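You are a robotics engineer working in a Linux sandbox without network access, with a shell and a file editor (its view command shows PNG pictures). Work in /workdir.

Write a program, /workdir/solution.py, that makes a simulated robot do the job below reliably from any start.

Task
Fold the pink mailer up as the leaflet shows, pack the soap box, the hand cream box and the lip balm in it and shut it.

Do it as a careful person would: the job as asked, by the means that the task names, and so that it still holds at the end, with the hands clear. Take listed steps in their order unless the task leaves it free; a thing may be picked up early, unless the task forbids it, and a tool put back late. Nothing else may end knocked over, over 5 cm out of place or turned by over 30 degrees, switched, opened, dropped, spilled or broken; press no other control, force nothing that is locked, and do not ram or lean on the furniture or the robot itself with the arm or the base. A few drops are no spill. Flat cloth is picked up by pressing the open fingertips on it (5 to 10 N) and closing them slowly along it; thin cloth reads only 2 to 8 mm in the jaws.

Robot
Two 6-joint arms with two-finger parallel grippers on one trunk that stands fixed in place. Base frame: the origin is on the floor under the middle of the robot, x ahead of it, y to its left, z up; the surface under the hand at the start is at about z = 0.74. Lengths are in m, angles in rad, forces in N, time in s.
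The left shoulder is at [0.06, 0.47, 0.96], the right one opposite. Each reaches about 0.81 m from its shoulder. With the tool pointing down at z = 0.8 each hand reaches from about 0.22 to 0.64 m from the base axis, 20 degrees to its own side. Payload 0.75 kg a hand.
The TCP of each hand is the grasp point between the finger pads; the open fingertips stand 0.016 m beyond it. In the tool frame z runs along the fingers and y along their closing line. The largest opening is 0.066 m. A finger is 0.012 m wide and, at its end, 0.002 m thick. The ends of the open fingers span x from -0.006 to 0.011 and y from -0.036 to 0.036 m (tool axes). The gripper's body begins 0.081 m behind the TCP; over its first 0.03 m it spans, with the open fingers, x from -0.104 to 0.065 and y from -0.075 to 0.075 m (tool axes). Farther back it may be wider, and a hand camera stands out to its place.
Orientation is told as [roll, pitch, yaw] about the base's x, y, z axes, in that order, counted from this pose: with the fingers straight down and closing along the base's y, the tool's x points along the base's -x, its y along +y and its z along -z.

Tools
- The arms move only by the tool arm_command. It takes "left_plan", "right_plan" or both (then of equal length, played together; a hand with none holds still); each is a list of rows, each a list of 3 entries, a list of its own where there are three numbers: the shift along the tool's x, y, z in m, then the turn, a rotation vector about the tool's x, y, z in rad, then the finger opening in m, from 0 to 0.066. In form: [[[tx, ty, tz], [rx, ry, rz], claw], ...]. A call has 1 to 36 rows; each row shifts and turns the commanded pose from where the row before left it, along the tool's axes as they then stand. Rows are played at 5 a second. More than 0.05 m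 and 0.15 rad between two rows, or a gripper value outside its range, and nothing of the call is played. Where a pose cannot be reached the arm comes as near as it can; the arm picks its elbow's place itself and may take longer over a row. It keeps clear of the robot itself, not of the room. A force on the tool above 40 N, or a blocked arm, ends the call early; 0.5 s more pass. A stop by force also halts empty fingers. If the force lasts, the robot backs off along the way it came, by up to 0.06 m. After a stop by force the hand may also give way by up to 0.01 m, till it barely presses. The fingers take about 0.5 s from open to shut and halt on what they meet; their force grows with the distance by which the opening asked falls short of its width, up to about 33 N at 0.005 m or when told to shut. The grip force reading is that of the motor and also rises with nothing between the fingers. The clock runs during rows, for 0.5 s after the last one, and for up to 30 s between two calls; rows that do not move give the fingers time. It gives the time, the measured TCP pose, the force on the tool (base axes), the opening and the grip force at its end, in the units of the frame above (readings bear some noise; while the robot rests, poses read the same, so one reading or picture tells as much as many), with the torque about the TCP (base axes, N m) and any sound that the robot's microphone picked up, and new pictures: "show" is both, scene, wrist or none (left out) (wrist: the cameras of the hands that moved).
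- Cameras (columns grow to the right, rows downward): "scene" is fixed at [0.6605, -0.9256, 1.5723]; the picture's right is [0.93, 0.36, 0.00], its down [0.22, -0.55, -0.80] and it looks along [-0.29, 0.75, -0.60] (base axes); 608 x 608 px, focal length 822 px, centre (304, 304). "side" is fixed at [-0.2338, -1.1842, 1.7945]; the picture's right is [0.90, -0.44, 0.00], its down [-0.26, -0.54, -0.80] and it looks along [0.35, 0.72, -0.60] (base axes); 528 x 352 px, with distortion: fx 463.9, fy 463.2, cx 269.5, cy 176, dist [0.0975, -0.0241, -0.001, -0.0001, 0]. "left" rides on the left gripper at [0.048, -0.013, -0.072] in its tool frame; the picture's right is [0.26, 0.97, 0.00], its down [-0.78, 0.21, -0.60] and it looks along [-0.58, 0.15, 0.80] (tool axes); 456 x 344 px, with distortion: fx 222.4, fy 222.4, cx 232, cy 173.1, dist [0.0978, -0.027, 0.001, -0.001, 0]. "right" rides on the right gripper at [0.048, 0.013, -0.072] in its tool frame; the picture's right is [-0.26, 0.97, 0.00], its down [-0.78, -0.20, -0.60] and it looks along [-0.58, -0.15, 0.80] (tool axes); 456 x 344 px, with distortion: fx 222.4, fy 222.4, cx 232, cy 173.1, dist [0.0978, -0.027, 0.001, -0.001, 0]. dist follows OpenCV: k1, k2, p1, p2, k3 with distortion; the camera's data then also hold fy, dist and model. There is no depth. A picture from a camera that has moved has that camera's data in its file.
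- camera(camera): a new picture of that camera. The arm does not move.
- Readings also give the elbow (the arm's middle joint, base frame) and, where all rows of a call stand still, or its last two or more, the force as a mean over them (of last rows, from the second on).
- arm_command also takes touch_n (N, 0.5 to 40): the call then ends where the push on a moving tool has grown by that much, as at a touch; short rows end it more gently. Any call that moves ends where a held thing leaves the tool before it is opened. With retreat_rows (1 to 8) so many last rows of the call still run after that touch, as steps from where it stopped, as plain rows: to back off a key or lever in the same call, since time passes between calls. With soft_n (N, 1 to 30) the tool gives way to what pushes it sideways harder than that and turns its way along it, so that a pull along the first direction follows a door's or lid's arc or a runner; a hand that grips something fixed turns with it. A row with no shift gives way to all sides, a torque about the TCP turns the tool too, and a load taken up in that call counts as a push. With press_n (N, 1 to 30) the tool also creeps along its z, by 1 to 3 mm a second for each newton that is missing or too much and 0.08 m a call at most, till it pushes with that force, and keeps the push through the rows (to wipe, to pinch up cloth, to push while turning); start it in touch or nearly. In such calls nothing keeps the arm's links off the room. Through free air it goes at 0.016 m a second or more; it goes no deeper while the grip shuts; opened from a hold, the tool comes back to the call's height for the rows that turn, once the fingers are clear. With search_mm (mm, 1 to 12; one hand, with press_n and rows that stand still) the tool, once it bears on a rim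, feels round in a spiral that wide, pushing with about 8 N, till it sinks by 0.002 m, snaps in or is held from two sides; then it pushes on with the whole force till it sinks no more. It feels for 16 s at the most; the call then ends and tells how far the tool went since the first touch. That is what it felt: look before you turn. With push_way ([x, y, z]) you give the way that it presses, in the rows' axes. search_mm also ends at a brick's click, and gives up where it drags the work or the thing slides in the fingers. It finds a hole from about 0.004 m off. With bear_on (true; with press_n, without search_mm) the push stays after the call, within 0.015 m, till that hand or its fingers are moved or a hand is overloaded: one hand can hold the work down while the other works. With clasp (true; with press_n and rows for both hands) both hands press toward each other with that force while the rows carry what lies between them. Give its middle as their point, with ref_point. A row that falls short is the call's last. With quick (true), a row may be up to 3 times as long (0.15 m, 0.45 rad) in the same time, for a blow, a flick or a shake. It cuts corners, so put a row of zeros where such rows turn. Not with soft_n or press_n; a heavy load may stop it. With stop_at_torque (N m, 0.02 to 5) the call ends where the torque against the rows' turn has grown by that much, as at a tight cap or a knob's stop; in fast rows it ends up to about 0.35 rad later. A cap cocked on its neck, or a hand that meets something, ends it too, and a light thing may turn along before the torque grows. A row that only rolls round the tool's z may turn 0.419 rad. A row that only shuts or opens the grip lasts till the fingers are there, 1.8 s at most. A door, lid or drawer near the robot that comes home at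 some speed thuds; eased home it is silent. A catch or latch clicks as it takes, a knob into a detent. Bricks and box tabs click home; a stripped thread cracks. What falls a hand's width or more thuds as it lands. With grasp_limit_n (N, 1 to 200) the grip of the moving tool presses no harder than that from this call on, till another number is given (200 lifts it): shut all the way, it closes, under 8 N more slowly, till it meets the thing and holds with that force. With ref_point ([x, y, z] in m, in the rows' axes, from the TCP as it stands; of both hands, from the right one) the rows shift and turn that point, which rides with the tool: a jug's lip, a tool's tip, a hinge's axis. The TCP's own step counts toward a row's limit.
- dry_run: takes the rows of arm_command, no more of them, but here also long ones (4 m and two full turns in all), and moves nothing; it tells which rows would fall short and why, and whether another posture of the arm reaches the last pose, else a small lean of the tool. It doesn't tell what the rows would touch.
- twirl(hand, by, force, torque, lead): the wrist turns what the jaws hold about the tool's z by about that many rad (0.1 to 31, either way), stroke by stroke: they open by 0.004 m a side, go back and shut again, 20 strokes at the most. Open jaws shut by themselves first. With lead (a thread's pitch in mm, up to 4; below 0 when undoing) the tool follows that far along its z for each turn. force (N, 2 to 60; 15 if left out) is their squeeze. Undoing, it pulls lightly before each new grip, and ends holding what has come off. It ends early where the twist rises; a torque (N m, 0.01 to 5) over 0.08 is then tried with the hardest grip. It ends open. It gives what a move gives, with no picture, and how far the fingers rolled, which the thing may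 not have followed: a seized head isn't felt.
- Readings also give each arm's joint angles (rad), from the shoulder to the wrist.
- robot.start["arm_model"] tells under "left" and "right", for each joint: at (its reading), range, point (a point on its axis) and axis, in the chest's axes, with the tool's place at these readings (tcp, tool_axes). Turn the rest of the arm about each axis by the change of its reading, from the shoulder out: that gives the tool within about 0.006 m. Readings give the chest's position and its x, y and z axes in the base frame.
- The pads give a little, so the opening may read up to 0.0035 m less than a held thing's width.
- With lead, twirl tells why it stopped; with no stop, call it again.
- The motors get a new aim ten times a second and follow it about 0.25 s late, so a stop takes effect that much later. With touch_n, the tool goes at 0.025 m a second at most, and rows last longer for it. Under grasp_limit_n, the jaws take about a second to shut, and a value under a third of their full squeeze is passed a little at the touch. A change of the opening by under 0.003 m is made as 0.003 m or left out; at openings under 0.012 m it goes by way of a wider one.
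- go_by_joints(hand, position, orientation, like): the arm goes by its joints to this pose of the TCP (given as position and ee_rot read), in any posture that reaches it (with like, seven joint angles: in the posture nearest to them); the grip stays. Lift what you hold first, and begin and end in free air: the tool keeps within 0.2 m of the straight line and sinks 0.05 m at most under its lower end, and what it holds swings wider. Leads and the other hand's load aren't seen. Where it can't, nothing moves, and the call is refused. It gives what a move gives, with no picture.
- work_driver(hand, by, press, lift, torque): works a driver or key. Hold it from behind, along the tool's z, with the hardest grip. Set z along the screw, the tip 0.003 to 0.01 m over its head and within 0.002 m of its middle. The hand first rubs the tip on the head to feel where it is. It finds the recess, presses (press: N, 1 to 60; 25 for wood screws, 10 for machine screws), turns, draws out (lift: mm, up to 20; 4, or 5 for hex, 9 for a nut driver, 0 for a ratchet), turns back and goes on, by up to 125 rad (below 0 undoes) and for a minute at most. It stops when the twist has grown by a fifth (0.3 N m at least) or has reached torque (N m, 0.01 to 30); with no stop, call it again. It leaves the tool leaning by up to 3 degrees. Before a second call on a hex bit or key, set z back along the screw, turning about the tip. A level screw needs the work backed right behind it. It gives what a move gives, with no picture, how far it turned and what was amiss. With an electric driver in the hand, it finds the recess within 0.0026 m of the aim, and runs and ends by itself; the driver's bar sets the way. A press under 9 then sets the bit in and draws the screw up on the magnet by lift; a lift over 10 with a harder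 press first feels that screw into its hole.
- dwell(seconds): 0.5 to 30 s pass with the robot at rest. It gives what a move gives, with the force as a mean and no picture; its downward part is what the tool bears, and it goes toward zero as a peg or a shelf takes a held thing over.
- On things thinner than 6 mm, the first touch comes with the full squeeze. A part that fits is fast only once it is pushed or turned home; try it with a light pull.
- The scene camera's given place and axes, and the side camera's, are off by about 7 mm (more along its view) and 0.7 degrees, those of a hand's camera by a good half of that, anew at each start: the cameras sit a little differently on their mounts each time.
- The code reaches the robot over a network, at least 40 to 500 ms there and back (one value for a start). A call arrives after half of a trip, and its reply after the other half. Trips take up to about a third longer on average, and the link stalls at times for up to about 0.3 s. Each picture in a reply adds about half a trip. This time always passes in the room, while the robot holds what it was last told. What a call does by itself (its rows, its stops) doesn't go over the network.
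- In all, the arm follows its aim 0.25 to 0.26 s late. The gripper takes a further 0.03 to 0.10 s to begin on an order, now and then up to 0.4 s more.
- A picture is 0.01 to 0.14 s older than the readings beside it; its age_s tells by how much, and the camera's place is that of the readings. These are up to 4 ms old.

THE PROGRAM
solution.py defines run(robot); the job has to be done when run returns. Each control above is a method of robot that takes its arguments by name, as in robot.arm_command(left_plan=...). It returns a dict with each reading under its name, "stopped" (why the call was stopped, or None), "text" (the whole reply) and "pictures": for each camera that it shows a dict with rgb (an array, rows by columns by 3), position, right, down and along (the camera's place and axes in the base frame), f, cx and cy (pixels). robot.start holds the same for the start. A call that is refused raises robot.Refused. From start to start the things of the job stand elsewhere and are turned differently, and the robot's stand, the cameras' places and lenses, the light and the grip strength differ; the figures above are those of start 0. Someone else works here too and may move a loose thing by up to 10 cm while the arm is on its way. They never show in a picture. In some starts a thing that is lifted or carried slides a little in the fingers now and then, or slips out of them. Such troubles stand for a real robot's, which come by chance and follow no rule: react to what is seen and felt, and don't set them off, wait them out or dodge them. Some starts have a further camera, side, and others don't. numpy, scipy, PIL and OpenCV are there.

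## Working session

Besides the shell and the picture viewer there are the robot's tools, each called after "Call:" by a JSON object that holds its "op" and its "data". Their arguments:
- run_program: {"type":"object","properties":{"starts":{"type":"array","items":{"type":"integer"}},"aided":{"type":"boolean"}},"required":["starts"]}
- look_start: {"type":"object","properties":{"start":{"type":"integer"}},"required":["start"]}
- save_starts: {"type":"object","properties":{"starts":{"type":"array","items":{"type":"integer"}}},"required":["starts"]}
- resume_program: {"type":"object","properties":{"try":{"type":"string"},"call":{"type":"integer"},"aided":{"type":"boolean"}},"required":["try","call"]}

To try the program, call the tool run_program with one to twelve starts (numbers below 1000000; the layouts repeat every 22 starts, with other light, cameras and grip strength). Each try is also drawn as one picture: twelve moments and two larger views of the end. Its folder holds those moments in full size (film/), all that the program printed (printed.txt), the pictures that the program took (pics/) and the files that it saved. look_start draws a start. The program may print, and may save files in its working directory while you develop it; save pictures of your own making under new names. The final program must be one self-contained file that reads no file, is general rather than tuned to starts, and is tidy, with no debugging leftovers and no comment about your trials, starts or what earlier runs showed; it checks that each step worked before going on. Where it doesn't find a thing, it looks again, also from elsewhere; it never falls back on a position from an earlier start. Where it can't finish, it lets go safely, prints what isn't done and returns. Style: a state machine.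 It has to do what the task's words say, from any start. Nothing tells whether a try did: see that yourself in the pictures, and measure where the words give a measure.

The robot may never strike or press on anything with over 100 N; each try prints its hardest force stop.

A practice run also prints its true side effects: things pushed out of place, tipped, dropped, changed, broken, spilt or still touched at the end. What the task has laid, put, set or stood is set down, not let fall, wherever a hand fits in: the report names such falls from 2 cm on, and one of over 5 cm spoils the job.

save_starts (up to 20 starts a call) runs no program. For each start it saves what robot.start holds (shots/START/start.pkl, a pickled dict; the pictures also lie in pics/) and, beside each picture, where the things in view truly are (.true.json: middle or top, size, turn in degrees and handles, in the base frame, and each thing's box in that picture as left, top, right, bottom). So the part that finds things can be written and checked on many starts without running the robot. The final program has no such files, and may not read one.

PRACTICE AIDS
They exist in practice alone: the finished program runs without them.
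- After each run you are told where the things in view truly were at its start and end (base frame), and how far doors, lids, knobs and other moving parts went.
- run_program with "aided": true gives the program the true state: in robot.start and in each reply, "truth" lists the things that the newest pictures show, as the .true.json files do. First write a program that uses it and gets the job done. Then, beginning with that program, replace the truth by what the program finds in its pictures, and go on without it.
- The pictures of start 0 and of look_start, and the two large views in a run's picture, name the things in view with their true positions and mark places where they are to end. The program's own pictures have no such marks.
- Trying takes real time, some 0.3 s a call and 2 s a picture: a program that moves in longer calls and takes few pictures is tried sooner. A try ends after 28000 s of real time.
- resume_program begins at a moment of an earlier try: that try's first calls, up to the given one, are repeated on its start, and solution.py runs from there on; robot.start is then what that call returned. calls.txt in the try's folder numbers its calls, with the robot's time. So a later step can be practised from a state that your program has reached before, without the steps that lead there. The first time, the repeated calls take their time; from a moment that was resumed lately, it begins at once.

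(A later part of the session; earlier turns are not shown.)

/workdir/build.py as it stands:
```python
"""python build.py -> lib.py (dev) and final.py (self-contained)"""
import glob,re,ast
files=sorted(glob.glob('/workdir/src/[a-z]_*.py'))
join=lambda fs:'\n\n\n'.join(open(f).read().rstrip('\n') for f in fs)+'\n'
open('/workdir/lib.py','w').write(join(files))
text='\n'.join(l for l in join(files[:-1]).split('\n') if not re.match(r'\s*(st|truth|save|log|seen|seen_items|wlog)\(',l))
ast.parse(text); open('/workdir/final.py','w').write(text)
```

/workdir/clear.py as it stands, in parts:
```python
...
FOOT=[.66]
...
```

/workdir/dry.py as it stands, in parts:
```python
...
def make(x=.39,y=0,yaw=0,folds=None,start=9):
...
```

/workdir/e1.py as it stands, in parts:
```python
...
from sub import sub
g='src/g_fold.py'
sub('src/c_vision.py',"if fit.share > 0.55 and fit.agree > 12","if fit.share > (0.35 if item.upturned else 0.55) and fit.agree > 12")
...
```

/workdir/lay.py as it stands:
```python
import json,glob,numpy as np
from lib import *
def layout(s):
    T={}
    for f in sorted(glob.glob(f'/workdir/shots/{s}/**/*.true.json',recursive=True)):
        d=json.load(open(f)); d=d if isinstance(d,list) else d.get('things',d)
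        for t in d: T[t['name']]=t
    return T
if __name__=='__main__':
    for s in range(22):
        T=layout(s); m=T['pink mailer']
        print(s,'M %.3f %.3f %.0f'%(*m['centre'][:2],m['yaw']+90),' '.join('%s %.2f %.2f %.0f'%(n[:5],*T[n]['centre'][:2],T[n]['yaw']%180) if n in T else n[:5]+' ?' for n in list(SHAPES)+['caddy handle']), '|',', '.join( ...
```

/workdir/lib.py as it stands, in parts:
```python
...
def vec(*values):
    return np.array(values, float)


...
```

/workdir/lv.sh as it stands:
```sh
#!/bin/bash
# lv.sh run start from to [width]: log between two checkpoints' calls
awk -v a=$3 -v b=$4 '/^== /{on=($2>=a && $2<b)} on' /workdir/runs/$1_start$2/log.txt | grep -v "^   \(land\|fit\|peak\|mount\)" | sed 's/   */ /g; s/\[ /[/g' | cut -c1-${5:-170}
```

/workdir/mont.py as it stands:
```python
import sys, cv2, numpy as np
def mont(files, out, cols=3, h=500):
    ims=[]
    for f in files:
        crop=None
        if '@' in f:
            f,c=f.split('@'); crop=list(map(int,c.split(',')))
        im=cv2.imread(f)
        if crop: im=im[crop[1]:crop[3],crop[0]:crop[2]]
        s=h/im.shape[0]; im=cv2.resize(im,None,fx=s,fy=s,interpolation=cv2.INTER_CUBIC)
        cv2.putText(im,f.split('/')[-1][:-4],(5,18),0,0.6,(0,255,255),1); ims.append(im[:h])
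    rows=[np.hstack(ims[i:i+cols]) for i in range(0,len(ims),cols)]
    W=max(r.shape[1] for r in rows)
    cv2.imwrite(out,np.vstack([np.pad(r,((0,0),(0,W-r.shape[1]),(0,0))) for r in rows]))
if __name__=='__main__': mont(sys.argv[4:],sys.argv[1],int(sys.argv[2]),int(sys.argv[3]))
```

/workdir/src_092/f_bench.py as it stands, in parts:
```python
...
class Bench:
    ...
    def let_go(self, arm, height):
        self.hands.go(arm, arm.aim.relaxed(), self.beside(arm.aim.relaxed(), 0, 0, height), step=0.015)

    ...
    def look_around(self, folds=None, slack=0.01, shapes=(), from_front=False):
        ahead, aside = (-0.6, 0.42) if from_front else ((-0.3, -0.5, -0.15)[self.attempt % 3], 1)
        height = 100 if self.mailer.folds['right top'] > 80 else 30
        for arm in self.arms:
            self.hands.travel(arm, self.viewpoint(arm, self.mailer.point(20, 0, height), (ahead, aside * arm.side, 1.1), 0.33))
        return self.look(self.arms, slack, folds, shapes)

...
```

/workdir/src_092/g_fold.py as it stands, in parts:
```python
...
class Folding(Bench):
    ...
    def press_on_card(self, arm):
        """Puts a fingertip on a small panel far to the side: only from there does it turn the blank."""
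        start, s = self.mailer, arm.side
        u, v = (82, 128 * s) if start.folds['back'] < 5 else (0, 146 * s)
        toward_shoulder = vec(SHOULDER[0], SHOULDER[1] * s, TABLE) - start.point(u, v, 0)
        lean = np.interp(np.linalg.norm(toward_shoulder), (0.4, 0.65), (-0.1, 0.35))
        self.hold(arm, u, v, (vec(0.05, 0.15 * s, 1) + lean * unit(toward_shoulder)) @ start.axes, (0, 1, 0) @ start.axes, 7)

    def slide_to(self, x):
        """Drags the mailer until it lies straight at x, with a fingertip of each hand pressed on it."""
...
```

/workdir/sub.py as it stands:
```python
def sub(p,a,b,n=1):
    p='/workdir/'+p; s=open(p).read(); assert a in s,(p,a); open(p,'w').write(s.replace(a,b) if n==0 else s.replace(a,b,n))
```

```bash
cd /workdir && ls runs/092_start131 | head -50; ls runs/092_start130 | head; ./lv.sh 092 131 150 400 150 | head -150
```

```text
calls.txt
ck_0.pkl
ck_101.pkl
ck_118.pkl
ck_149.pkl
ck_186.pkl
ck_221.pkl
ck_24.pkl
ck_263.pkl
ck_334.pkl
ck_352.pkl
ck_371.pkl
ck_40.pkl
ck_438.pkl
ck_48.pkl
ck_64.pkl
ck_85.pkl
film.png
log.txt
printed.txt
seen_124_left.jpg
seen_124_right.jpg
seen_124_scene.jpg
seen_124_side.jpg
seen_149_left.jpg
seen_149_right.jpg
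seen_149_scene.jpg
seen_149_side.jpg
seen_162_left.jpg
seen_162_scene.jpg
seen_162_side.jpg
seen_178_left.jpg
seen_178_scene.jpg
seen_178_side.jpg
seen_186_left.jpg
seen_186_right.jpg
seen_186_scene.jpg
seen_186_side.jpg
seen_198_left.jpg
seen_198_scene.jpg
seen_198_side.jpg
seen_221_left.jpg
seen_221_right.jpg
seen_221_scene.jpg
seen_221_side.jpg
seen_232_left.jpg
seen_232_scene.jpg
seen_232_side.jpg
seen_263_left.jpg
seen_263_right.jpg
calls.txt
ck_0.pkl
ck_107.pkl
ck_144.pkl
ck_178.pkl
ck_222.pkl
ck_24.pkl
ck_267.pkl
ck_312.pkl
ck_352.pkl
== 186 raise the back wall (0) t=367
 borne 24 [0.3 0.8 0.2] [-0.5 3.9 28.3]
 #198 SEEN 0.325 0.023 -3 share 0.88 n 1483 err 2 -0 -0|
#208 pinched l tip [171.2 87.3 13. ] lag [0.9 7.7 -3.9] F [4.5 -2. 5.6] gap 2.1
#209 (88, 8, 0, 0, 5) l tip [54.2 96.9 113.5] lag [1.2 1.1 3.4] F [0.2 -0.3 5.6] gap 1.9
#211 (45, 0, 10) l tip [137.1 96. 83.4] lag [1.3 2.2 -0.4] F [-2.1 1.5 2.8] gap 1.9
 #221 SEEN 0.394 0.025 -1 share 0.89 n 1873 err 2 -1 -1| back 41/? lid 1/? L.wing 11/9
== 221 fold the back wall (0) t=435
 borne 24 [0.4 -1.3 0. ] [0.7 3.8 29.3]
 #232 SEEN 0.397 0.029 -1 share 0.87 n 1254 err 2 -0 -1|
#242 pinched l tip [119.8 96.2 62.5] lag [1.6 1.9 -0.8] F [-1.9 0.2 1.9] gap 1.9
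#243 (118, -24, 0, 2, 9) l tip [32.6 101.5 80.7] lag [-4.6 -3.4 1.9] F [5.8 -0.2 7. ] gap 2.5
#245 (145, -24, 0, 1, 9) l tip [-4.5 98.7 60.1] lag [-1.6 -0.7 0.8] F [0.7 0.5 10.5] gap 2.3
#247 (116, -24, 0, 2, 9) l tip [25.7 96.5 79.6] lag [4.8 1.5 4. ] F [1. -0.2 7.1] gap 2.5
 borne 24 [-0.9 0.3 0.9] [2. 2.9 27.4]
#254 (81, -4, 10) l tip [64.6 91.7 84.8] lag [7.8 6.5 3.6] F [-0.4 -2.7 -1.6] gap 1.9
 #263 SEEN 0.382 0.025 -6 share 0.85 n 1393 err 3 -0 -1| back 78/? lid -5/-6 L.wing 12/13
== 263 fold the front wall (0) t=532
 borne 7 [0.4 -0.3 0.1] [-0.4 0.9 11.7]
 borne 7 [0.1 -0.2 -0.1] [-0.3 -0.3 9.2]
#280 slid l tip [-1.5 147.7 4.4] lag [1.9 -2.3 0.6] F [-6.1 6.4 11.4] gap 0.0
#280 slid r tip [2.5 -148.2 2.1] lag [-1.8 0.1 -0.3] F [-4.1 -1.8 9. ] gap 0.0
 #290 SEEN 0.384 0.026 -7 share 0.69 n 1253 err 3 -0 -1|
 borne 7 [-0.4 0.2 0.6] [-2.3 4.6 11.4]
 borne 7 [0.2 -0.9 -0.1] [-2.7 -1.8 9. ]
#305 slid l tip [3.2 144. 5.7] lag [-1.4 0.8 -0. ] F [-1.6 5.5 8.8] gap 0.0
#305 slid r tip [-1.2 -139.7 1.7] lag [3.4 -3.6 -0.2] F [-6.3 -3. 11.5] gap 0.0
 #315 SEEN 0.398 0.020 -3 share 0.69 n 1293 err 3 -1 -1|
#324 pinched l tip [75.4 98.4 87.5] lag [0.9 -0.3 0.3] F [-2.4 0.3 1. ] gap 0.0
MISHAP the fingers missed the card
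 #334 SEEN 0.397 0.020 -3 share 0.67 n 1394 err 2 -1 -1| front -1/? back 77/? lid 4/? L.front ear 2/0 L.wing -16/13 R.front ear 2/?
== 334 fold the front wall (1) t=664
#342 pinched l tip [78.4 97. 86.8] lag [0.4 0.2 0.6] F [-2.1 0.9 0.1] gap 0.0
MISHAP the fingers missed the card
 #352 SEEN 0.399 0.018 -4 share 0.77 n 1434 err 3 -1 -1| back 73/? lid 15/? L.front ear 1/0 L.wing -24/13 R.front ear 3/1
== 352 fold the front wall (2) t=706
#361 pinched l tip [80.7 97. 85.9] lag [1. -0.5 1.1] F [-4.7 2.1 1.3] gap 0.0
MISHAP the fingers missed the card
 #371 SEEN 0.401 0.017 -6 share 0.87 n 1677 err 3 -1 -1| back 67/? lid -31/? L.wing 12/13 R.front ear 1/?
== 371 fold the front wall (3) t=750
 borne 7 [0.2 -0.2 0.2] [-2.8 2.1 12.4]
 borne 7 [-0.2 -0.3 -0.5] [0.7 1. 8.2]
#384 slid l tip [4.6 145.1 5.4] lag [-4. -0.3 -0.1] F [5. -1. 7.4] gap 0.0
#384 slid r tip [1.1 -145.1 1.8] lag [-0.4 -0.7 0.2] F [-5.3 -2.9 9.2] gap 0.0
 #394 SEEN 0.405 0.018 -2 share 0.86 n 1803 err 3 -1 -1|
#404 pinched l tip [102.2 96.3 77.6] lag [-0.8 1.9 -2.9] F [-3.8 0. 1.9] gap 1.9
 #408 SEEN 0.394 0.015 0 share 0.66 n 973 err 0 -0 -1| lid -31/-25
 borne 22 [-0.8 -0.5 -0.2] [-1.5 0.6 26.4]
#425 front (45, 6) r tip [-77.3 76.4 32.4] lag [-20.1 5.8 -1.3] F [-0.4 -1.8 -1. ] gap 50.8
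#426 front (108, 8) r tip [-11.5 63.5 46.8] lag [-31. 16.5 1.8] F [-1.5 -2.3 1.2] gap 33.0
#427 front (142, 10) r tip [4.2 58.5 15.4] lag [-23.2 20.9 17.6] F [0.5 1.4 0.7] gap 33.0
#429 front (74, 0) r tip [-70.4 76.1 33.7] lag [-1.7 3.4 14.9] F [2.7 4.9 -1.5] gap 33.0
 #438 SEEN 0.417 0.019 3 share 0.90 n 1924 err 2 -1 -1| front 2/? back 65/? lid -32/? L.wing 15/12
```

```bash
cd /workdir && R=runs/092_start131 && python mont.py v/a.png 4 330 $R/seen_263_scene.jpg $R/seen_263_left.jpg $R/seen_290_scene.jpg $R/seen_290_left.jpg $R/seen_315_scene.jpg $R/seen_315_left.jpg $R/seen_371_scene.jpg $R/seen_371_left.jpg
```

```text
(no output)
```

View /workdir/v/a.png

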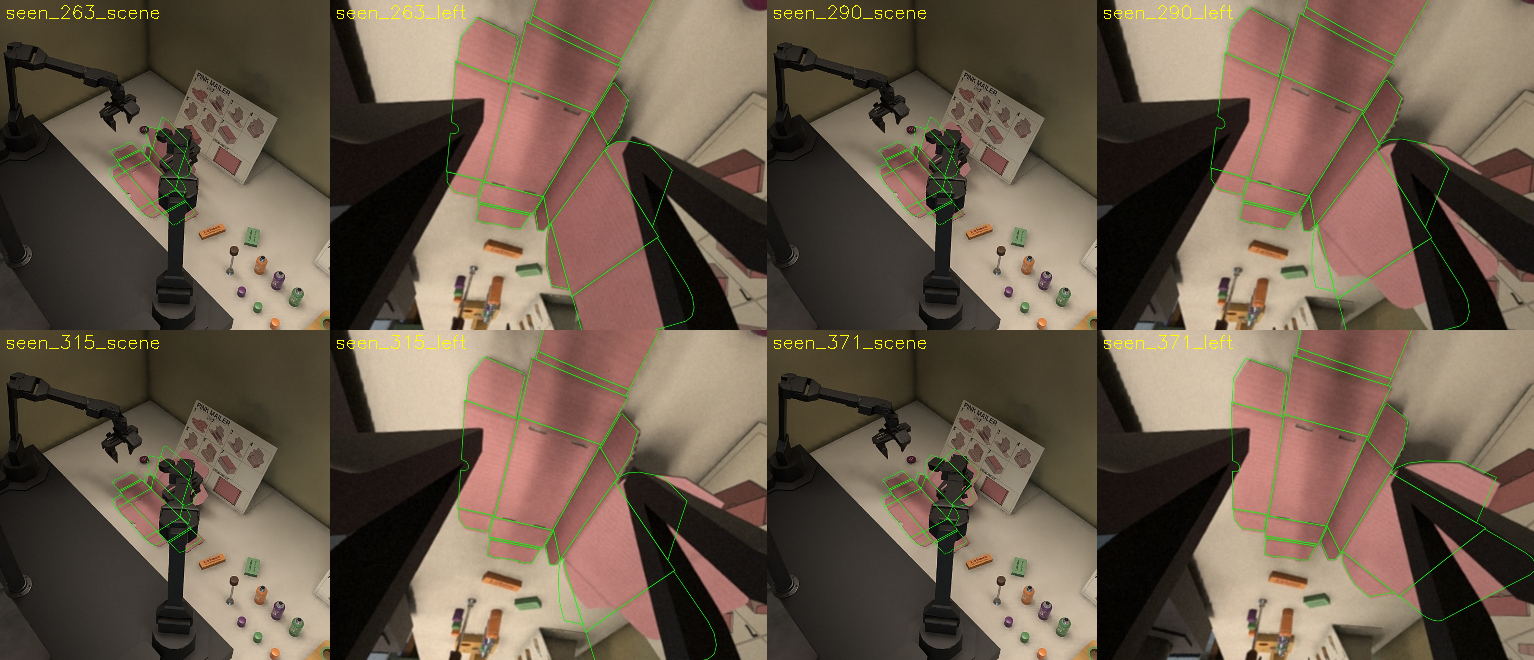

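```bash
cd /workdir && cat dry.py; cat t27.py; cat harness.py; sed -n 262,292p runs/092_start131/calls.txt | cut -c1-200
```

```text
"""offline: plays Job methods with a perfect arm; reports reach, joints, clearances"""
import lib,pickle,numpy as np,harness,inspect,clear
from lib import *
np.set_printoptions(precision=0,suppress=True,linewidth=220)
lib.wlog=lib.st=lib.truth=lib.save=lib.seen=lambda *a,**k:None; lib.log=lambda *a:None
class Fake:
    def __init__(s,start): s.start=start; s.all={}
VERB=0; STATE={}; TRACE=[]; LIMIT=6
_folded=Mailer.folded; _init=Aim.__new__
def make(x=.39,y=0,yaw=0,folds=None,start=9):
    j=Job(Fake(pickle.load(open(f'/workdir/shots/{start}/start.pkl','rb')))); j.mailer=Mailer(x,y,yaw,folds); H=j.hands
    for name in('on','against'):
        if hasattr(j,name):
            def wrap(f):
                def g(panel,folds,*a,**k):
                    aim=f(panel,folds,*a,**k); STATE[id(aim.axes)]=(aim.axes,j.mailer.folded(folds),panel); return aim
                return g
            setattr(j,name,wrap(getattr(j,name)))
    def play(paths,step=.03,rest=0,**k):
        f=[x for x in inspect.stack()[1:] if x.function not in('go','travel','play','settle','<lambda>','travel_both')][0]
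        res={a:dict(miss=0,Q=[],C={}) for a in paths}
        for aims in zip(*paths.values()):
            a0={arm:arm.aim for arm in paths}
            for i in range(1,5):
                for arm,aim in zip(paths,aims): arm.command(a0[arm].toward(aim,i/4))
                for arm,aim in zip(paths,aims):
                    r=res[arm]; r['Q'].append(arm.wanted); r['miss']=max(r['miss'],arm.miss(arm.aim,arm.wanted))
                    s=STATE.get(id(aim.axes))
                    if i==4 or (i==2 and not s):
                        m=s[1] if s else j.mailer; TRACE.append((f.function,arm.hand,arm.aim,m))
                        for kk,v in clear.clearances(arm.aim,m,H.other(arm).aim).items(): r['C'][kk]=min(v,r['C'].get(kk,999))
        for arm,r in res.items():
            arm.joints=arm.wanted.copy(); arm.gap=max(arm.aim.gap,.002); Q=np.degrees(r['Q'])
            C={k:v for k,v in r['C'].items() if v<(LIMIT+8 if k.endswith(('hand','platform','table','caddy','easel')) else LIMIT) and ('tip' not in k or v<-1 or 'hand' in k)}
            bad=r['miss']>.001 or np.abs(Q[:,4]).min()<14 or C
            if bad or VERB: print(f'{f.function}:{f.lineno}',arm.hand[0],'MISS %.0f'%(r['miss']*1e3) if r['miss']>.001 else '',Q[-1],'Q6 %.0f'%np.abs(Q[:,4]).min() if np.abs(Q[:,4]).min()<20 else '',harness.short(clear.worst(C,5,True)))
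    H.play=play; H.wait=lambda s:None; H.settle=lambda *a,**k:None; j.look=lambda *a,**k:None; j.land=lambda arm,aim,f:H.travel(arm,j.beside(aim,0,0,8),aim)
    H.play({a:[j.parked(a)] for a in (j.left,j.right)})
    return j
import dry,clear,sys
from lay import *
for back,lid in ((64,-8),(80,-4)):
    j=dry.make(.402,.02,0,{'back':back,'lid':lid,'front':88,'left wing':10,'left front ear':-12,'right front ear':-12}); j.far=.6; clear.FOOT[0]=.7
    j.fold_ears(j.left); print()
"""dev only: counts calls, logs, checkpoints, truth"""
import sys,os,pickle,copy,time,numpy as np,cv2,glob
np.set_printoptions(precision=1,suppress=True,linewidth=220)
QUICK=[]
def log(*a):
    with open('log.txt','a') as f: print(*a,file=f)
class Spy:
    def __init__(s,robot,n=0): s.r=robot; s.n=n; s.start=robot.start; s.Refused=robot.Refused; s.last=robot.start; s.truth={}; s.all={}; s.known={}
    def __getstate__(s): return {'n':s.n}
    def __getattr__(s,k):
        if k.startswith('__') or k=='r': raise AttributeError(k)
        f=getattr(s.r,k)
        def g(**kw):
            r=f(**kw); s.n+=1; s.last=r
            if r.get('stopped'): log(f'  #{s.n} STOP',r['stopped'][:90],r.get('left_wrist_force'),r.get('right_wrist_force'))
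            for l in r['text'].split('\n'):
                if any(w in l for w in ('short','sound','click','heard')): log(f'  #{s.n} !',l[:200])
            if r.get('pictures'): s.truth={t['name']:t for t in r.get('truth') or []}
            if k!='camera': s.all={}
            if r.get('pictures'): s.all.update(s.truth); s.known.update(s.truth)
            return r
        return g
STOP=[]
def save(job,tag=None):
    log(f'== {job.robot.n} {job.state} ({job.tries[job.state]}) t={job.hands.reply["time_s"]:.0f}')
    pickle.dump(job,open(f'ck_{tag or job.robot.n}.pkl','wb'))
    if not tag and STOP and STOP[0](job): raise Halt
class Halt(Exception): pass
def main(robot,run=None,call=None,stop=None,first=None):
    import lib,traceback
    if stop: STOP[:]=[stop]
    j=load(robot,run,call) if run else lib.Job(Spy(robot))
    try:
        if first: first(j)
        j.run(); log('END',j.state)
    except Halt: log('HALT')
    except Exception: log(traceback.format_exc()[-700:])
    truth(j,('scene',),True)
def seen_items(job,views):
    T=job.robot.known
    log('  items',{n[:4]:(it.centre[:2]*1e3).round().tolist()+([((it.centre[:2]-T[n]['centre'][:2])*1e3).round().tolist()] if n in T else []) for n,it in job.items.items()},len(job.clutter))
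    pickle.dump(views,open(f'scan_{job.robot.n:03d}.pkl','wb'))
def load(robot,run,tag):
    import lib; lib.Item.__new__.__defaults__=(False,)
    job=pickle.load(open(glob.glob(f'/workdir/runs/{run}*/ck_{tag}.pkl')[0],'rb')); job.robot.__init__(robot,job.robot.n); job.__dict__.setdefault('fetched',set(['lip balm'])); return job
def short(n): return n.replace('pink mailer ','').replace('left ','L.').replace('right ','R.').replace(' wall','').replace('wall ','')
def truth(job,cams=('scene',),force=False):
    T={}
    if QUICK and not force: return
    for c in cams: job.robot.camera(camera=c); T.update(job.robot.truth)
    m=T.get('pink mailer')
    log(f'  #{job.robot.n} T:',m and (m['centre'],round(m['yaw']+90),m['tilt']),', '.join(f"{short(n)} {t['now']:.0f}" for n,t in T.items() if abs(t.get('now',0))>0.9))
    return T
def st(job,tag,*arms):
    for a in arms:
        w=a.where(a.aim.finger); log(f'#{job.robot.n} {tag}',a.hand[0],'tip',job.mailer.local(w.point),'lag',a.lag()@job.mailer.axes*1000,'F',a.force,'gap %.1f'%(a.gap*1000))

NAMES={'front':'front wall','back':'back wall','lid':'lid','tuck':'tuck flap'}
for h in('left','right'):
    for a,b in(('front ear','front ear'),('back ear','back ear'),('outer','outer wall'),('top','wall top'),('inner','inner wall'),('wing','lid wing')): NAMES[f'{h} {a}']=f'{h} {b}'
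def seen(job,m,fit,views):
    import lib
    T=job.robot.all; t=T.get('pink mailer'); s=''
    if t: s='err %.0f %.0f %.0f|'%((m.x-t['centre'][0])*1000,(m.y-t['centre'][1])*1000,m.yaw-t['yaw']-90)
    for n,v in m.folds.items():
        t=T.get('pink mailer '+NAMES.get(n,'?'))
        if abs(v-job.mailer.folds[n])>.5 or t and abs(t['now']-v)>5: s+=f" {short(n)} {v:.0f}/"+(f"{t['now']:.0f}" if t else '?')
    log(f'  #{job.robot.n} SEEN %.3f %.3f %.0f share %.2f n %d'%(m.x,m.y,m.yaw,fit.share,fit.agree),s)
    ims=[]
    for v in views:
        im=np.ascontiguousarray(v.rgb[:,:,::-1]); k=2 if v.arm else 1.5; im=cv2.resize(im,None,fx=k,fy=k)
        for plate,R,t in m.plates():
            o=plate.outline; d=(o[:,None]+(np.roll(o,-1,0)-o)[:,None]*np.linspace(0,1,6)[:,None]).reshape(-1,3)
            cv2.polylines(im,[np.round(((v.project(d@R.T+t)+.5)*k-.5)*8).astype(np.int32)],True,(0,255,0),1,cv2.LINE_AA,3)
        cv2.imwrite(f'seen_{job.robot.n:03d}_{v.name}.jpg',im)
    pickle.dump((views,m,dict(T)),open(f'views_{job.robot.n:03d}.pkl','wb'))
def wall(j,tag,arm):
    if QUICK: return st(j,tag,arm)
    j.robot.camera(camera=arm.hand); t=dict(j.robot.truth); j.robot.camera(camera='scene'); t.update(j.robot.truth); h=arm.hand
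    if 'pink mailer back wall' not in t: j.robot.camera(camera=j.hands.other(arm).hand); t.update(j.robot.truth)
    a=[t.get('pink mailer '+n,{}).get('now',np.nan) for n in(h+' outer wall',h+' wall top',h+' inner wall','front wall','back wall')]
    log(j.robot.n,tag,np.array(a),'roll %.1f'%(a[1]+a[2]),'gap %.1f'%(arm.gap*1e3),'grip',j.hands.reply[h+'_grasp_force'],'F',arm.force,'tip',j.mailer.local(arm.where(arm.aim.finger).point))
262 533.6 s camera
263 534.1 s camera
264 539.3 s arm_command
265 540.8 s arm_command
266 541.8 s arm_command
267 543.3 s arm_command
268 544.4 s arm_command
269 545.7 s arm_command
270 550.3 s arm_command
271 551.8 s arm_command
272 552.8 s arm_command
273 554.1 s arm_command
274 555.1 s arm_command
275 556.2 s arm_command
276 557.6 s arm_command
277 558.7 s arm_command
278 559.7 s arm_command
279 560.9 s arm_command
280 563.0 s arm_command
281 564.0 s arm_command
282 565.1 s arm_command
283 567.0 s arm_command
284 568.9 s arm_command
285 573.0 s arm_command
286 577.1 s arm_command
287 577.4 s camera
288 578.0 s camera
289 578.5 s camera
290 579.1 s camera
291 584.1 s arm_command
292 585.5 s arm_command
```

```bash
cd /workdir && cat clear.py lay.py; cat > t41.py <<'E'
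import dry,clear,sys
from lay import *
dry.LIMIT=30
for back,lid,wing,yaw in ((64,-8,12,0),(78,-5,12,-6),(84,-2,12,8)):
    j=dry.make(.382,.025,yaw,{'back':back,'lid':lid,'left wing':wing}); j.far=.6; clear.FOOT[0]=.7
    j.look_around(); print('--')
    try: j.slide_to(.402)
    except Exception as e: print(e)
    print()
E
python t41.py
```

```text
"""dev only: clearances between gripper parts and the mailer, table, platform, other hand"""
import numpy as np,pickle,cv2
from lib import *
np.set_printoptions(precision=0,suppress=True,linewidth=220)
def _hex(c,n=(5,5,7)):
    c=np.array(c,float).reshape(2,2,2,3); out=[]
    for k,a in enumerate(np.linspace(0,1,n[2])):
        for i,b in enumerate(np.linspace(0,1,n[0])):
            for j,d in enumerate(np.linspace(0,1,n[1])):
                if k in(0,n[2]-1) or i in(0,n[0]-1) or j in(0,n[1]-1):
                    p=c[0]*(1-a)+c[1]*a; p=p[0]*(1-b)+p[1]*b; out.append(p[0]*(1-d)+p[1]*d)
    return np.array(out)
def _box(x,y,z,n=(6,6,4)): return _hex([(a,b,c) for c in z for a in x for b in y],n)
FING=_hex([(x,y,16) for x in(-1,9) for y in(0,2)]+[(x,y,-42) for x in(-28,22) for y in(0,24)],(5,3,13))
ROOT=_box((-28,22),(0,24),(-42,-66),(5,3,4))
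FIX={'rail':_box((-32,25),(-75,75),(-80,-95),(6,14,4)),'cam':_box((25,65),(-30,30),(-70,-110),(5,6,5)),
     'brk':_box((-104,-32),(-22,22),(-92,-130),(8,5,5)),'wrist':_box((-32,32),(-35,35),(-95,-230),(6,6,12))}
FOOT=[.66]
def parts(aim):
    g=aim.gap*500; P={}
    for s,n in((1,'f+'),(-1,'f-')):
        F=(np.vstack([FING,ROOT])+(0,g,0))*(1,s,1); P[n+'tip']=F[F[:,2]>4]; P[n]=F[F[:,2]<=4]
    P.update(FIX)
    return {k:v/1000@aim.axes.T+aim.tcp for k,v in P.items()}
def plate_dist(P,plate,R,t):
    q=(P-t)@R; o=plate.outline[:,:2]; e=np.roll(o,-1,0)-o; d=q[:,None,:2]-o
    s=np.clip((d*e).sum(-1)/(e*e).sum(-1),0,1); d2=np.linalg.norm(d-s[...,None]*e,axis=-1).min(1)
    cr=((o[:,1]>q[:,None,1])!=(np.roll(o,-1,0)[:,1]>q[:,None,1]))&(q[:,None,0]<o[:,0]+e[:,0]*(q[:,None,1]-o[:,1])/(e[:,1]+1e-12))
    d2=np.where(cr.sum(1)%2,0,d2); dz=np.abs(q[:,2])-plate.half[2]
    return np.where(d2>0,np.hypot(d2,np.maximum(dz,0)),dz)
def clearances(aim,mailer,other=None,skip=()):
    P=parts(aim); out={}
    for name,(R,t) in mailer.frames().items():
        for k,p in P.items():
            if (k,name) in skip or name in skip or k in skip: continue
            out[f'{k}|{name}']=plate_dist(p,PANELS[name][3],R,t).min()*1000
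    for k,p in P.items():
        if 'tip' not in k and k not in('f+','f-'): out[f'{k}|table']=(p[:,2].min()-TABLE)*1000
        out[f'{k}|caddy']=np.max([np.abs(p[:,0]-.375)-.07,p[:,1]+.335,p[:,2]-TABLE-.15],axis=0).min()*1000
        out[f'{k}|easel']=np.max([(FOOT[0]+.7*(p[:,2]-TABLE)-p[:,0])*.82,np.abs(p[:,1])-.27],axis=0).min()*1000
        out[f'{k}|platform']=np.maximum(p[:,0]-.18,p[:,2]-.83).min()*1000
    if other is not None:
        from scipy.spatial import cKDTree
        O=cKDTree(np.vstack(list(parts(other).values())))
        for k,p in P.items(): out[f'{k}|hand']=O.query(p)[0].min()*1000
    return out
def worst(c,n=4,tips=False):
    return ', '.join(f'{k} {v:.0f}' for k,v in sorted(((k,v) for k,v in c.items() if tips or 'tip' not in k),key=lambda x:x[1])[:n])
def reach(arm,aim):
    q=arm.posture(aim); return np.degrees(q),round(1000*arm.miss(aim,q))

def best_pose(arm,make_aim,x0,scale,samples,skip=(),n=400,cap=25,seed=0):
    """random search of the parameters of make_aim for the largest clearance over samples [(mailer, other aim)]"""
    rng=np.random.default_rng(seed); q0=arm.posture(make_aim(np.array(x0,float)))
    def score(x):
        aim=make_aim(x); q=arm.inverse(aim,q0); C={}
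        for m,o in samples:
            for k,v in clearances(aim,m,o,skip).items():
                if 'tip' not in k or 'hand' in k: C[k]=min(v-(8 if k.endswith(('hand','platform','table','caddy')) else 0),C.get(k,999))
        v=np.array(list(C.values()))
        return min(v.min(),cap)-0.05*np.clip(cap-v,0,None).sum()-3000*max(0,arm.miss(aim,q)-.0003)-max(0,22-abs(np.degrees(q[4])))-max(0,45-np.degrees(q[2]))*.3-.5*np.sum(((x-x0)/scale)**2),C,q
    x=np.array(x0,float); x0=x.copy(); b=score(x)
    for i in range(n):
        y=x+rng.normal(size=len(x))*scale*(1-i/n)**2*(rng.random(len(x))<.6); s=score(y)
        if s[0]>b[0]: x,b=y,s
    print(np.round(x,2).tolist(),'score %.0f'%b[0],worst(b[1],5,True),np.degrees(b[2])); return x

def best_path(arm,make,x0,scale,skip=(),n=200,cap=15,seed=0,soft=()):
    """make(x) -> [(aim, mailer, other aim)]; random search for the largest clearance"""
    rng=np.random.default_rng(seed); q0=arm.posture(make(np.array(x0,float))[0][0])
    def score(x):
        C={}; q=q0; pen=0; Q=[]
        for aim,m,o in make(x):
            q=arm.inverse(aim,q); Q.append(np.degrees(q))
            pen=max(pen,3000*max(0,arm.miss(aim,q)-.0003)+max(0,22-abs(Q[-1][4]))+max(0,45-Q[-1][2])*.3+max(0,abs(Q[-1][5])-160)+max(0,abs(Q[-1][3])-160))
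            for k,v in clearances(aim,m,o,skip).items():
                if 'tip' not in k or 'hand' in k: C[k]=min(v-(10 if k.endswith(('hand','platform','table','caddy')) else 0)+(cap-2 if k.startswith('f') and k.split('|')[1] in soft else 0),C.get(k,999))
        v=np.array(list(C.values()))
        return min(v.min(),cap)-0.05*np.clip(cap-v,0,None).sum()-pen-.3*np.sum(((x-x0)/scale)**2),C,Q
    x=np.array(x0,float); x0=x.copy(); b=score(x)
    for i in range(n):
        y=x+rng.normal(size=len(x))*scale*(1-i/n)**1.5*(rng.random(len(x))<.6); s=score(y)
        if s[0]>b[0]: x,b=y,s
    print(np.round(x,2).tolist(),'score %.0f'%b[0],harness_short(worst(b[1],4,True)),b[2][0],b[2][-1],flush=True); return x
def harness_short(s): return s.replace('left ','L.').replace('right ','R.')
def cl(a): return (np.cos(np.radians(a)),np.sin(np.radians(a)),0)
import json,glob,numpy as np
from lib import *
def layout(s):
    T={}
    for f in sorted(glob.glob(f'/workdir/shots/{s}/**/*.true.json',recursive=True)):
        d=json.load(open(f)); d=d if isinstance(d,list) else d.get('things',d)
        for t in d: T[t['name']]=t
    return T
if __name__=='__main__':
    for s in range(22):
        T=layout(s); m=T['pink mailer']
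        print(s,'M %.3f %.3f %.0f'%(*m['centre'][:2],m['yaw']+90),' '.join('%s %.2f %.2f %.0f'%(n[:5],*T[n]['centre'][:2],T[n]['yaw']%180) if n in T else n[:5]+' ?' for n in list(SHAPES)+['caddy handle']), '|',', '.join('%s %.2f %.2f'%(n.split()[-1],*t['centre'][:2]) for n,t in T.items() if not n.startswith('pink') and n not in SHAPES and n!='caddy handle' and 'centre' in t))
--
hold:1050 l  [38. 30. 99. 11. 51. 32.]  brk|L.wing 24
hold:1051 l  [38. 36. 99. 12. 44. 30.]  brk|L.wing -1, f+|L.outer 13, f-|L.outer 14, f+|L.top 14, f+|L.inner 18
hold:1051 r  [43. 39. 94. 12. 43. 35.]  brk|R.wing 6, f-|R.outer 13, f-|R.top 14, f+|R.outer 14, f-|R.inner 18
slide_to:1173 l  [37. 38. 94. 11. 47. 30.]  brk|L.wing -1, f+|L.outer 13, f-|L.outer 14, f+|L.top 14, f+|L.inner 18
slide_to:1173 r  [41. 40. 90. 12. 45. 33.]  brk|R.wing 4, f-|R.outer 13, f-|R.top 13, f+|R.outer 14, f-|R.inner 15
bear:1020 l  [37. 38. 94. 11. 47. 30.]  brk|L.wing 0, f+|L.outer 13, f-|L.outer 14, f+|L.top 14, f+|L.inner 18
bear:1020 r  [41. 40. 90. 12. 45. 33.]  brk|R.wing 6, f-|R.outer 13, f-|R.top 14, f+|R.outer 14, f-|R.inner 18
let_go:1054 l  [37. 32. 93. 10. 53. 31.]  brk|L.wing 0, f+|L.outer 13, f-|L.outer 14, f+|L.top 14, f+|L.inner 18
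let_go:1054 r  [41. 34. 90. 11. 51. 35.]  brk|R.wing 6, f-|R.outer 13, f-|R.top 14, f+|R.outer 14, f-|R.inner 18

--
hold:1050 l  [37. 31. 96. 11. 51. 31.]  brk|L.wing 18
hold:1051 l  [37. 37. 97. 12. 44. 29.]  brk|L.wing 8, f+|L.outer 13, f+|L.top 13, f-|L.outer 14, f+|L.inner 17
hold:1050 r  [45. 32. 95. 11. 49. 38.]  brk|R.wing 16, brk|tuck 27
hold:1051 r  [45. 38. 96. 12. 42. 36.]  brk|R.wing -1, f-|R.outer 13, f+|R.outer 14, f-|R.top 14, f-|R.inner 18
slide_to:1173 l  [37. 38. 95. 12. 45. 29.]  brk|L.wing 6, f+|L.outer 13, f+|L.top 13, f-|L.outer 14, f+|L.inner 17
slide_to:1173 r  [41. 41. 89. 12. 46. 33.]  brk|R.wing -1, f+|R.back ear 2, rail|R.wing 5, f-|R.back ear 7, wrist|R.wing 8
bear:1020 l  [37. 38. 95. 12. 45. 29.]  brk|L.wing 2, f+|L.outer 13, f-|L.outer 14, f+|L.top 14, f+|L.inner 18
bear:1020 r  [41. 41. 89. 12. 46. 33.]  brk|R.wing 3, f-|R.outer 13, f-|R.top 14, f+|R.outer 14, f-|R.inner 18
let_go:1054 l  [37. 32. 95. 11. 52. 31.]  brk|L.wing 1, f+|L.outer 13, f-|L.outer 14, f+|L.top 14, f+|L.inner 18
let_go:1054 r  [41. 35. 89. 11. 52. 35.]  brk|R.wing 1, f-|R.outer 13, f-|R.top 14, f+|R.outer 14, f-|R.inner 18
look_around:1105 l  [ 41.  12.  97.   4.  65. -49.]  brk|tuck 27, brk|L.wing 29
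look_around:1105 r  [ 45.  17.  90.   4.  67. -44.]  brk|tuck 30

--
hold:1050 l  [ 40.  28. 101.  11.  51.  34.]  brk|tuck 6, brk|L.wing 8, rail|L.wing 18, f-|L.wing 21, f+|L.wing 22
hold:1051 l  [ 40.  35. 102.  12.  44.  32.]  brk|L.wing -1, f+|L.outer 12, rail|L.wing 13, f-|L.outer 13, wrist|L.wing 14
hold:1050 r  [42. 34. 90. 11. 49. 35.]  brk|R.wing 24
hold:1051 r  [42. 40. 91. 13. 43. 33.]  f-|R.outer 13, f-|R.top 13, f+|R.outer 14, brk|R.wing 14, f-|R.inner 17
slide_to:1173 l  [37. 39. 92. 11. 49. 31.]  wrist|L.wing -1, f-|L.back ear -1, rail|L.wing -1, rail|lid -1, f+|L.back ear -1
slide_to:1173 r  [41. 39. 92. 13. 42. 32.]  f-|R.outer 13, f-|R.top 13, f-|R.inner 13, f+|R.outer 14, f+|R.top 15
bear:1020 l  [37. 39. 92. 11. 49. 31.]  brk|L.wing 2, wrist|L.wing 12, f+|L.outer 12, rail|L.wing 13, f-|L.outer 13
bear:1020 r  [41. 39. 92. 13. 42. 32.]  brk|R.wing 5, f-|R.outer 13, f-|R.top 14, f+|R.outer 14, f-|R.inner 18
let_go:1054 l  [37. 33. 92. 10. 55. 32.]  brk|L.wing 2, wrist|L.wing 12, f+|L.outer 12, rail|L.wing 13, f-|L.outer 13
let_go:1054 r  [41. 34. 92. 11. 49. 34.]  brk|R.wing 5, f-|R.outer 13, f-|R.top 14, f+|R.outer 14, f-|R.inner 18
look_around:1105 l  [ 41.  12.  97.   4.  65. -49.]  brk|tuck 10, brk|L.wing 24, f-|L.wing 28, brk|lid 29, f+|L.wing 29
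look_around:1105 r  [ 45.  17.  90.   4.  67. -44.]  brk|tuck 19
```

```bash
cd /workdir && python - <<'E'
from sub import sub
sub('src/g_fold.py','''        """Puts a fingertip on a small panel far to the side: only from there does it turn the blank."""
        start, s = self.mailer, arm.side
        u, v = (82, 128 * s) if start.folds['back'] < 5 else (0, 146 * s)
''','''        """Puts a fingertip on a small panel far to the side, from where it turns the blank, and keeps clear of a raised lid."""
        start, s = self.mailer, arm.side
        u, v, outward = (82, 128 * s, 0.15) if start.folds['back'] < 5 else (-6, 146 * s, 0.42)
''')
sub('src/g_fold.py',"vec(0.05, 0.15 * s, 1) + lean","vec(0.05, outward * s, 1) + lean")
E
python build.py; cat > t41.py <<'E'
import dry,clear,sys
from lay import *
dry.LIMIT=22
for back,lid,wing,yaw,front in ((41,0,10,0,0),(64,-8,12,0,0),(78,-5,12,-6,0),(84,-2,12,8,88)):
    j=dry.make(.382,.025,yaw,{'back':back,'lid':lid,'left wing':wing,'front':front,'left front ear':-12*(front>0),'right front ear':-12*(front>0)}); j.far=.6; clear.FOOT[0]=.7
    j.look_around(); print('--')
    for a in j.arms: j.press_on_card(a)
    for a in j.arms: j.let_go(a,50)
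    j.look_around()
    print()
E
python t41.py; ./lv.sh 092 139 668 760 150 | head -30;  ./lv.sh 092 132 243 330 150 | head -30
```

```text
--
hold:1051 l  [ 33.  33. 108.  37.  35.   4.]  f+tip|L.outer -1, f+|L.outer 10, f+|L.top 10, f-|L.outer 13, f+|L.inner 14
hold:1051 r  [ 39.  36. 104.  38.  32.   8.]  f-|R.outer 10, f-|R.top 10, f+|R.outer 13, f-|R.inner 14, f+|R.top 16
let_go:1054 l  [ 33.  26. 108.  31.  42.  11.]  f+tip|L.outer -1, f+|L.outer 10, f+|L.top 10, f-|L.outer 13, f+|L.inner 14
let_go:1054 r  [ 39.  29. 104.  33.  38.  15.]  f-|R.outer 10, f-|R.top 10, f+|R.outer 13, f-|R.inner 14, f+|R.top 16

--
hold:1051 l  [ 33.  33. 108.  37.  35.   4.]  f+tip|L.outer -1, f+|L.outer 10, f+|L.top 10, f-|L.outer 13, f+|L.inner 14
hold:1051 r  [ 39.  36. 104.  38.  32.   8.]  f-|R.outer 10, f-|R.top 10, f+|R.outer 13, f-|R.inner 14, f+|R.top 16
let_go:1054 l  [ 33.  26. 108.  31.  42.  11.]  f+tip|L.outer -1, f+|L.outer 10, f+|L.top 10, f-|L.outer 13, f+|L.inner 14
let_go:1054 r  [ 39.  29. 104.  33.  38.  15.]  f-|R.outer 10, f-|R.top 10, f+|R.outer 13, f-|R.inner 14, f+|R.top 16

--
hold:1051 l  [ 32.  35. 106.  37.  36.   3.]  f+tip|L.outer -1, f+|L.outer 10, f+|L.top 10, f-|L.outer 13, f+|L.inner 13
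hold:1051 r  [ 40.  35. 106.  38.  32.   9.]  f-|R.outer 10, f-|R.top 11, f+|R.outer 13, f-|R.inner 14, f+|R.top 16
let_go:1054 l  [ 32.  28. 106.  32.  42.  10.]  f+tip|L.outer -1, f+|L.outer 10, f+|L.top 10, f-|L.outer 13, f+|L.inner 13
let_go:1054 r  [ 40.  28. 106.  32.  37.  16.]  f-|R.outer 10, f-|R.top 11, f+|R.outer 13, f-|R.inner 14, f+|R.top 16

--
hold:1050 l  [ 35.  25. 111.  31.  41.  13.]  brk|L.wing 18, brk|tuck 21
hold:1051 l  [ 35.  32. 111.  36.  35.   6.]  f+tip|L.outer -1, f+|L.outer 10, f+|L.top 11, f-|L.outer 12, brk|L.wing 14
hold:1051 r  [ 37.  37. 101.  38.  33.   6.]  f-|R.outer 10, f-|R.top 10, f-|R.inner 13, f+|R.outer 13, f+|R.top 15
let_go:1054 l  [ 35.  25. 111.  31.  41.  13.]  f+tip|L.outer -1, f+|L.outer 10, f+|L.top 11, f-|L.outer 12, brk|L.wing 14
let_go:1054 r  [ 37.  31. 100.  33.  39.  13.]  f-|R.outer 10, f-|R.top 10, f-|R.inner 13, f+|R.outer 13, f+|R.top 15
look_around:1105 l  [ 42.   9. 102.   4.  64. -48.]  brk|tuck 16

== 668 fold the lid's wings in (0) t=1198
 #670 ! right hand out of reach, approached as far as the arm can: row 6 (row 6: the arm is stretched; short by 0.021 m and 0.035 rad)
MISHAP a hand cannot get there
 #678 SEEN 0.409 0.016 1 share 0.74 n 981 err -1 -1 0| L.wing 8/9 R.wing 1/1
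== 678 fold the lid's wings in (1) t=1218
#688 pinched l tip [70.4 114.2 134.4] lag [-1.3 -0.9 -1.3] F [0.3 -0.9 -0.1] gap 1.8
#688 pinched r tip [74.1 -114.2 132.2] lag [-1.9 0.7 0.2] F [-0.6 0. 4.7] gap 1.8
#689 wings l tip [-20.2 78.1 80.9] lag [5.1 8.1 -0.4] F [-0.7 -4.1 3.1] gap 3.6
#689 wings r tip [-21.4 -84.8 75.9] lag [6.4 -1.8 4.5] F [1.3 5.7 4.2] gap 4.0
 #700 SEEN 0.411 0.010 1 share 0.78 n 778 err -3 0 0|
 #704 SEEN 0.410 0.009 1 share 0.89 n 680 err -4 -1 -0|
 borne 15 [0.2 -0.1 -0. ] [4.8 5.9 16.1]
 #719 SEEN 0.410 0.009 1 share 0.78 n 1216 err -3 -1 -0| L.wing 85/86 R.wing 87/86
== 719 shut the lid (0) t=1310
 #723 SEEN 0.411 0.009 1 share 0.94 n 832 err -2 -1 0|
 borne 22 [-0.1 1.8 0.8] [2.9 2.6 26.1]
 #732 SEEN 0.410 0.006 0 share 0.87 n 982 err -3 -4 -1|
#735 pinched l tip [-27.8 57.6 190.2] lag [1. 0.5 1.3] F [-0.6 1.7 0.6] gap 1.8
#736 tuck l tip [-39.4 59.1 124.2] lag [-2.4 -1.1 -4.6] F [-4.1 3.7 1.6] gap 1.8
 #744 SEEN 0.413 0.006 -1 share 0.96 n 1019 err -2 -2 -0| lid 39/38 tuck 51/51
#747 tuck bent l tip [-40.6 24.3 97.1] lag [4. 1. -0.9] F [-5. 5. 2.4] gap 46.2
 #750 SEEN 0.413 0.005 -1 share 0.98 n 776 err -2 -3 0| lid 55/53 tuck 115/114
#752 tuck in l tip [-43.3 24.2 74.5] lag [0.7 0.9 -4.2] F [-4.7 1.7 8.9] gap 46.8
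#754 lid l tip [-3.4 29. 64.2] lag [0.3 0.2 0.2] F [-0.1 1. 21.8] gap 65.6
 #764 SEEN 0.414 0.006 -1 share 0.83 n 1119 err -1 -2 0| lid 92/91 tuck 90/88
 #768 SEEN 0.414 0.005 -1 share 0.83 n 943 lid 95/91
END done
 #771 T: None L.top 91, R.top 95, L.outer 90, L.lid wing 89, R.outer 90, L.inner 88, R.lid wing 88, R.inner 85, lid 91, front 89, tuck flap 88
== 243 fold the front wall (0) t=456
#251 pinched l tip [75.5 96. 88.4] lag [2. 2.3 -1.2] F [-2.8 0.6 2.5] gap 2.0
 #255 SEEN 0.387 0.017 -0 share 0.79 n 923 err 2 0 -0|
 borne 22 [-0.1 -0.2 0.1] [2.3 -2.7 23.2]
#274 front (45, 6) r tip [-79.1 76.1 28.3] lag [-18.4 5.9 2.5] F [0. -0.8 -1.1] gap 51.6
#275 front (108, 8) r tip [-11.6 64.7 47.3] lag [-31.2 15.4 1.2] F [-2. -3.6 -0.2] gap 33.6
#276 front (142, 10) r tip [3.2 63.3 18.6] lag [-22.5 16.2 14.3] F [0.3 1.2 0.2] gap 33.6
#278 front (74, 0) r tip [-70.9 78.7 36.3] lag [-1.5 0.9 12.2] F [3.3 5.8 -1.6] gap 33.6
 #287 SEEN 0.395 0.014 1 share 0.89 n 1607 err 2 0 -0| front 1/? back 69/? lid -8/? L.wing 11/10
== 287 fold the front wall (1) t=541
#294 pinched l tip [93.8 97.6 84.1] lag [-1.3 0.6 -1.9] F [-2.8 1.5 4.1] gap 2.0
 #298 SEEN 0.393 0.013 2 share 0.74 n 912 err 1 -0 0|
 borne 22 [-0.8 -0.3 0.8] [-1.5 4.4 24.7]
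#314 front (45, 6) r tip [-103.3 80.2 18.9] lag [5. 0.8 12.4] F [-5.5 -3.5 -4.1] gap 51.9
#315 front (108, 8) r tip [-28.5 73. 48.4] lag [-14.5 6.8 0.2] F [-4.7 -4.3 1.5] gap 33.6
#316 front (142, 10) r tip [-7.7 72.9 32.4] lag [-11.1 6.7 0.5] F [-5.5 -3.7 11.7] gap 33.1
#318 front (74, 0) r tip [-71.1 79. 39. ] lag [-1.1 0.8 9.6] F [1.9 5.7 -1.4] gap 33.1
 #327 SEEN 0.405 0.009 4 share 0.83 n 1406 err 1 -1 -1| front 88/86 back 64/? lid -10/? L.front ear -4/-5 L.wing 10/10 R.front ear -6/-5
== 327 fold the left ears (0) t=623
 borne 2 [0.5 0.8 0.1] [1.4 1.6 3.8]
#336 pinched r tip [-55.6 -38.7 2.1] lag [-0.4 1.6 0.2] F [1.8 4.2 3.3] gap 1.7
 #341 SEEN 0.405 0.009 4 share 0.80 n 839 err 1 -0 0| back 64/63
#344 behind l tip [91.3 135.3 14.3] lag [-0.5 -1.2 1.8] F [-1.2 2. 1.5] gap 0.0
#349 left back ear l tip [36. 73.2 26.4] lag [-2.4 -0.6 -2. ] F [-1.3 3. 0.7] gap 0.0
#354 behind l tip [-71.9 131.9 17.7] lag [-1.4 0. -1.3] F [-0.8 1.4 2.3] gap 0.0
#356 left front ear l tip [-33.6 66.2 18.4] lag [5. 3.2 -0.4] F [-1.2 3.2 1.6] gap 0.0
 #369 SEEN 0.406 0.008 4 share 0.91 n 1538 err 1 -1 -1| front 89/? back 71/? L.front ear 85/89 L.back ear 87/82
```

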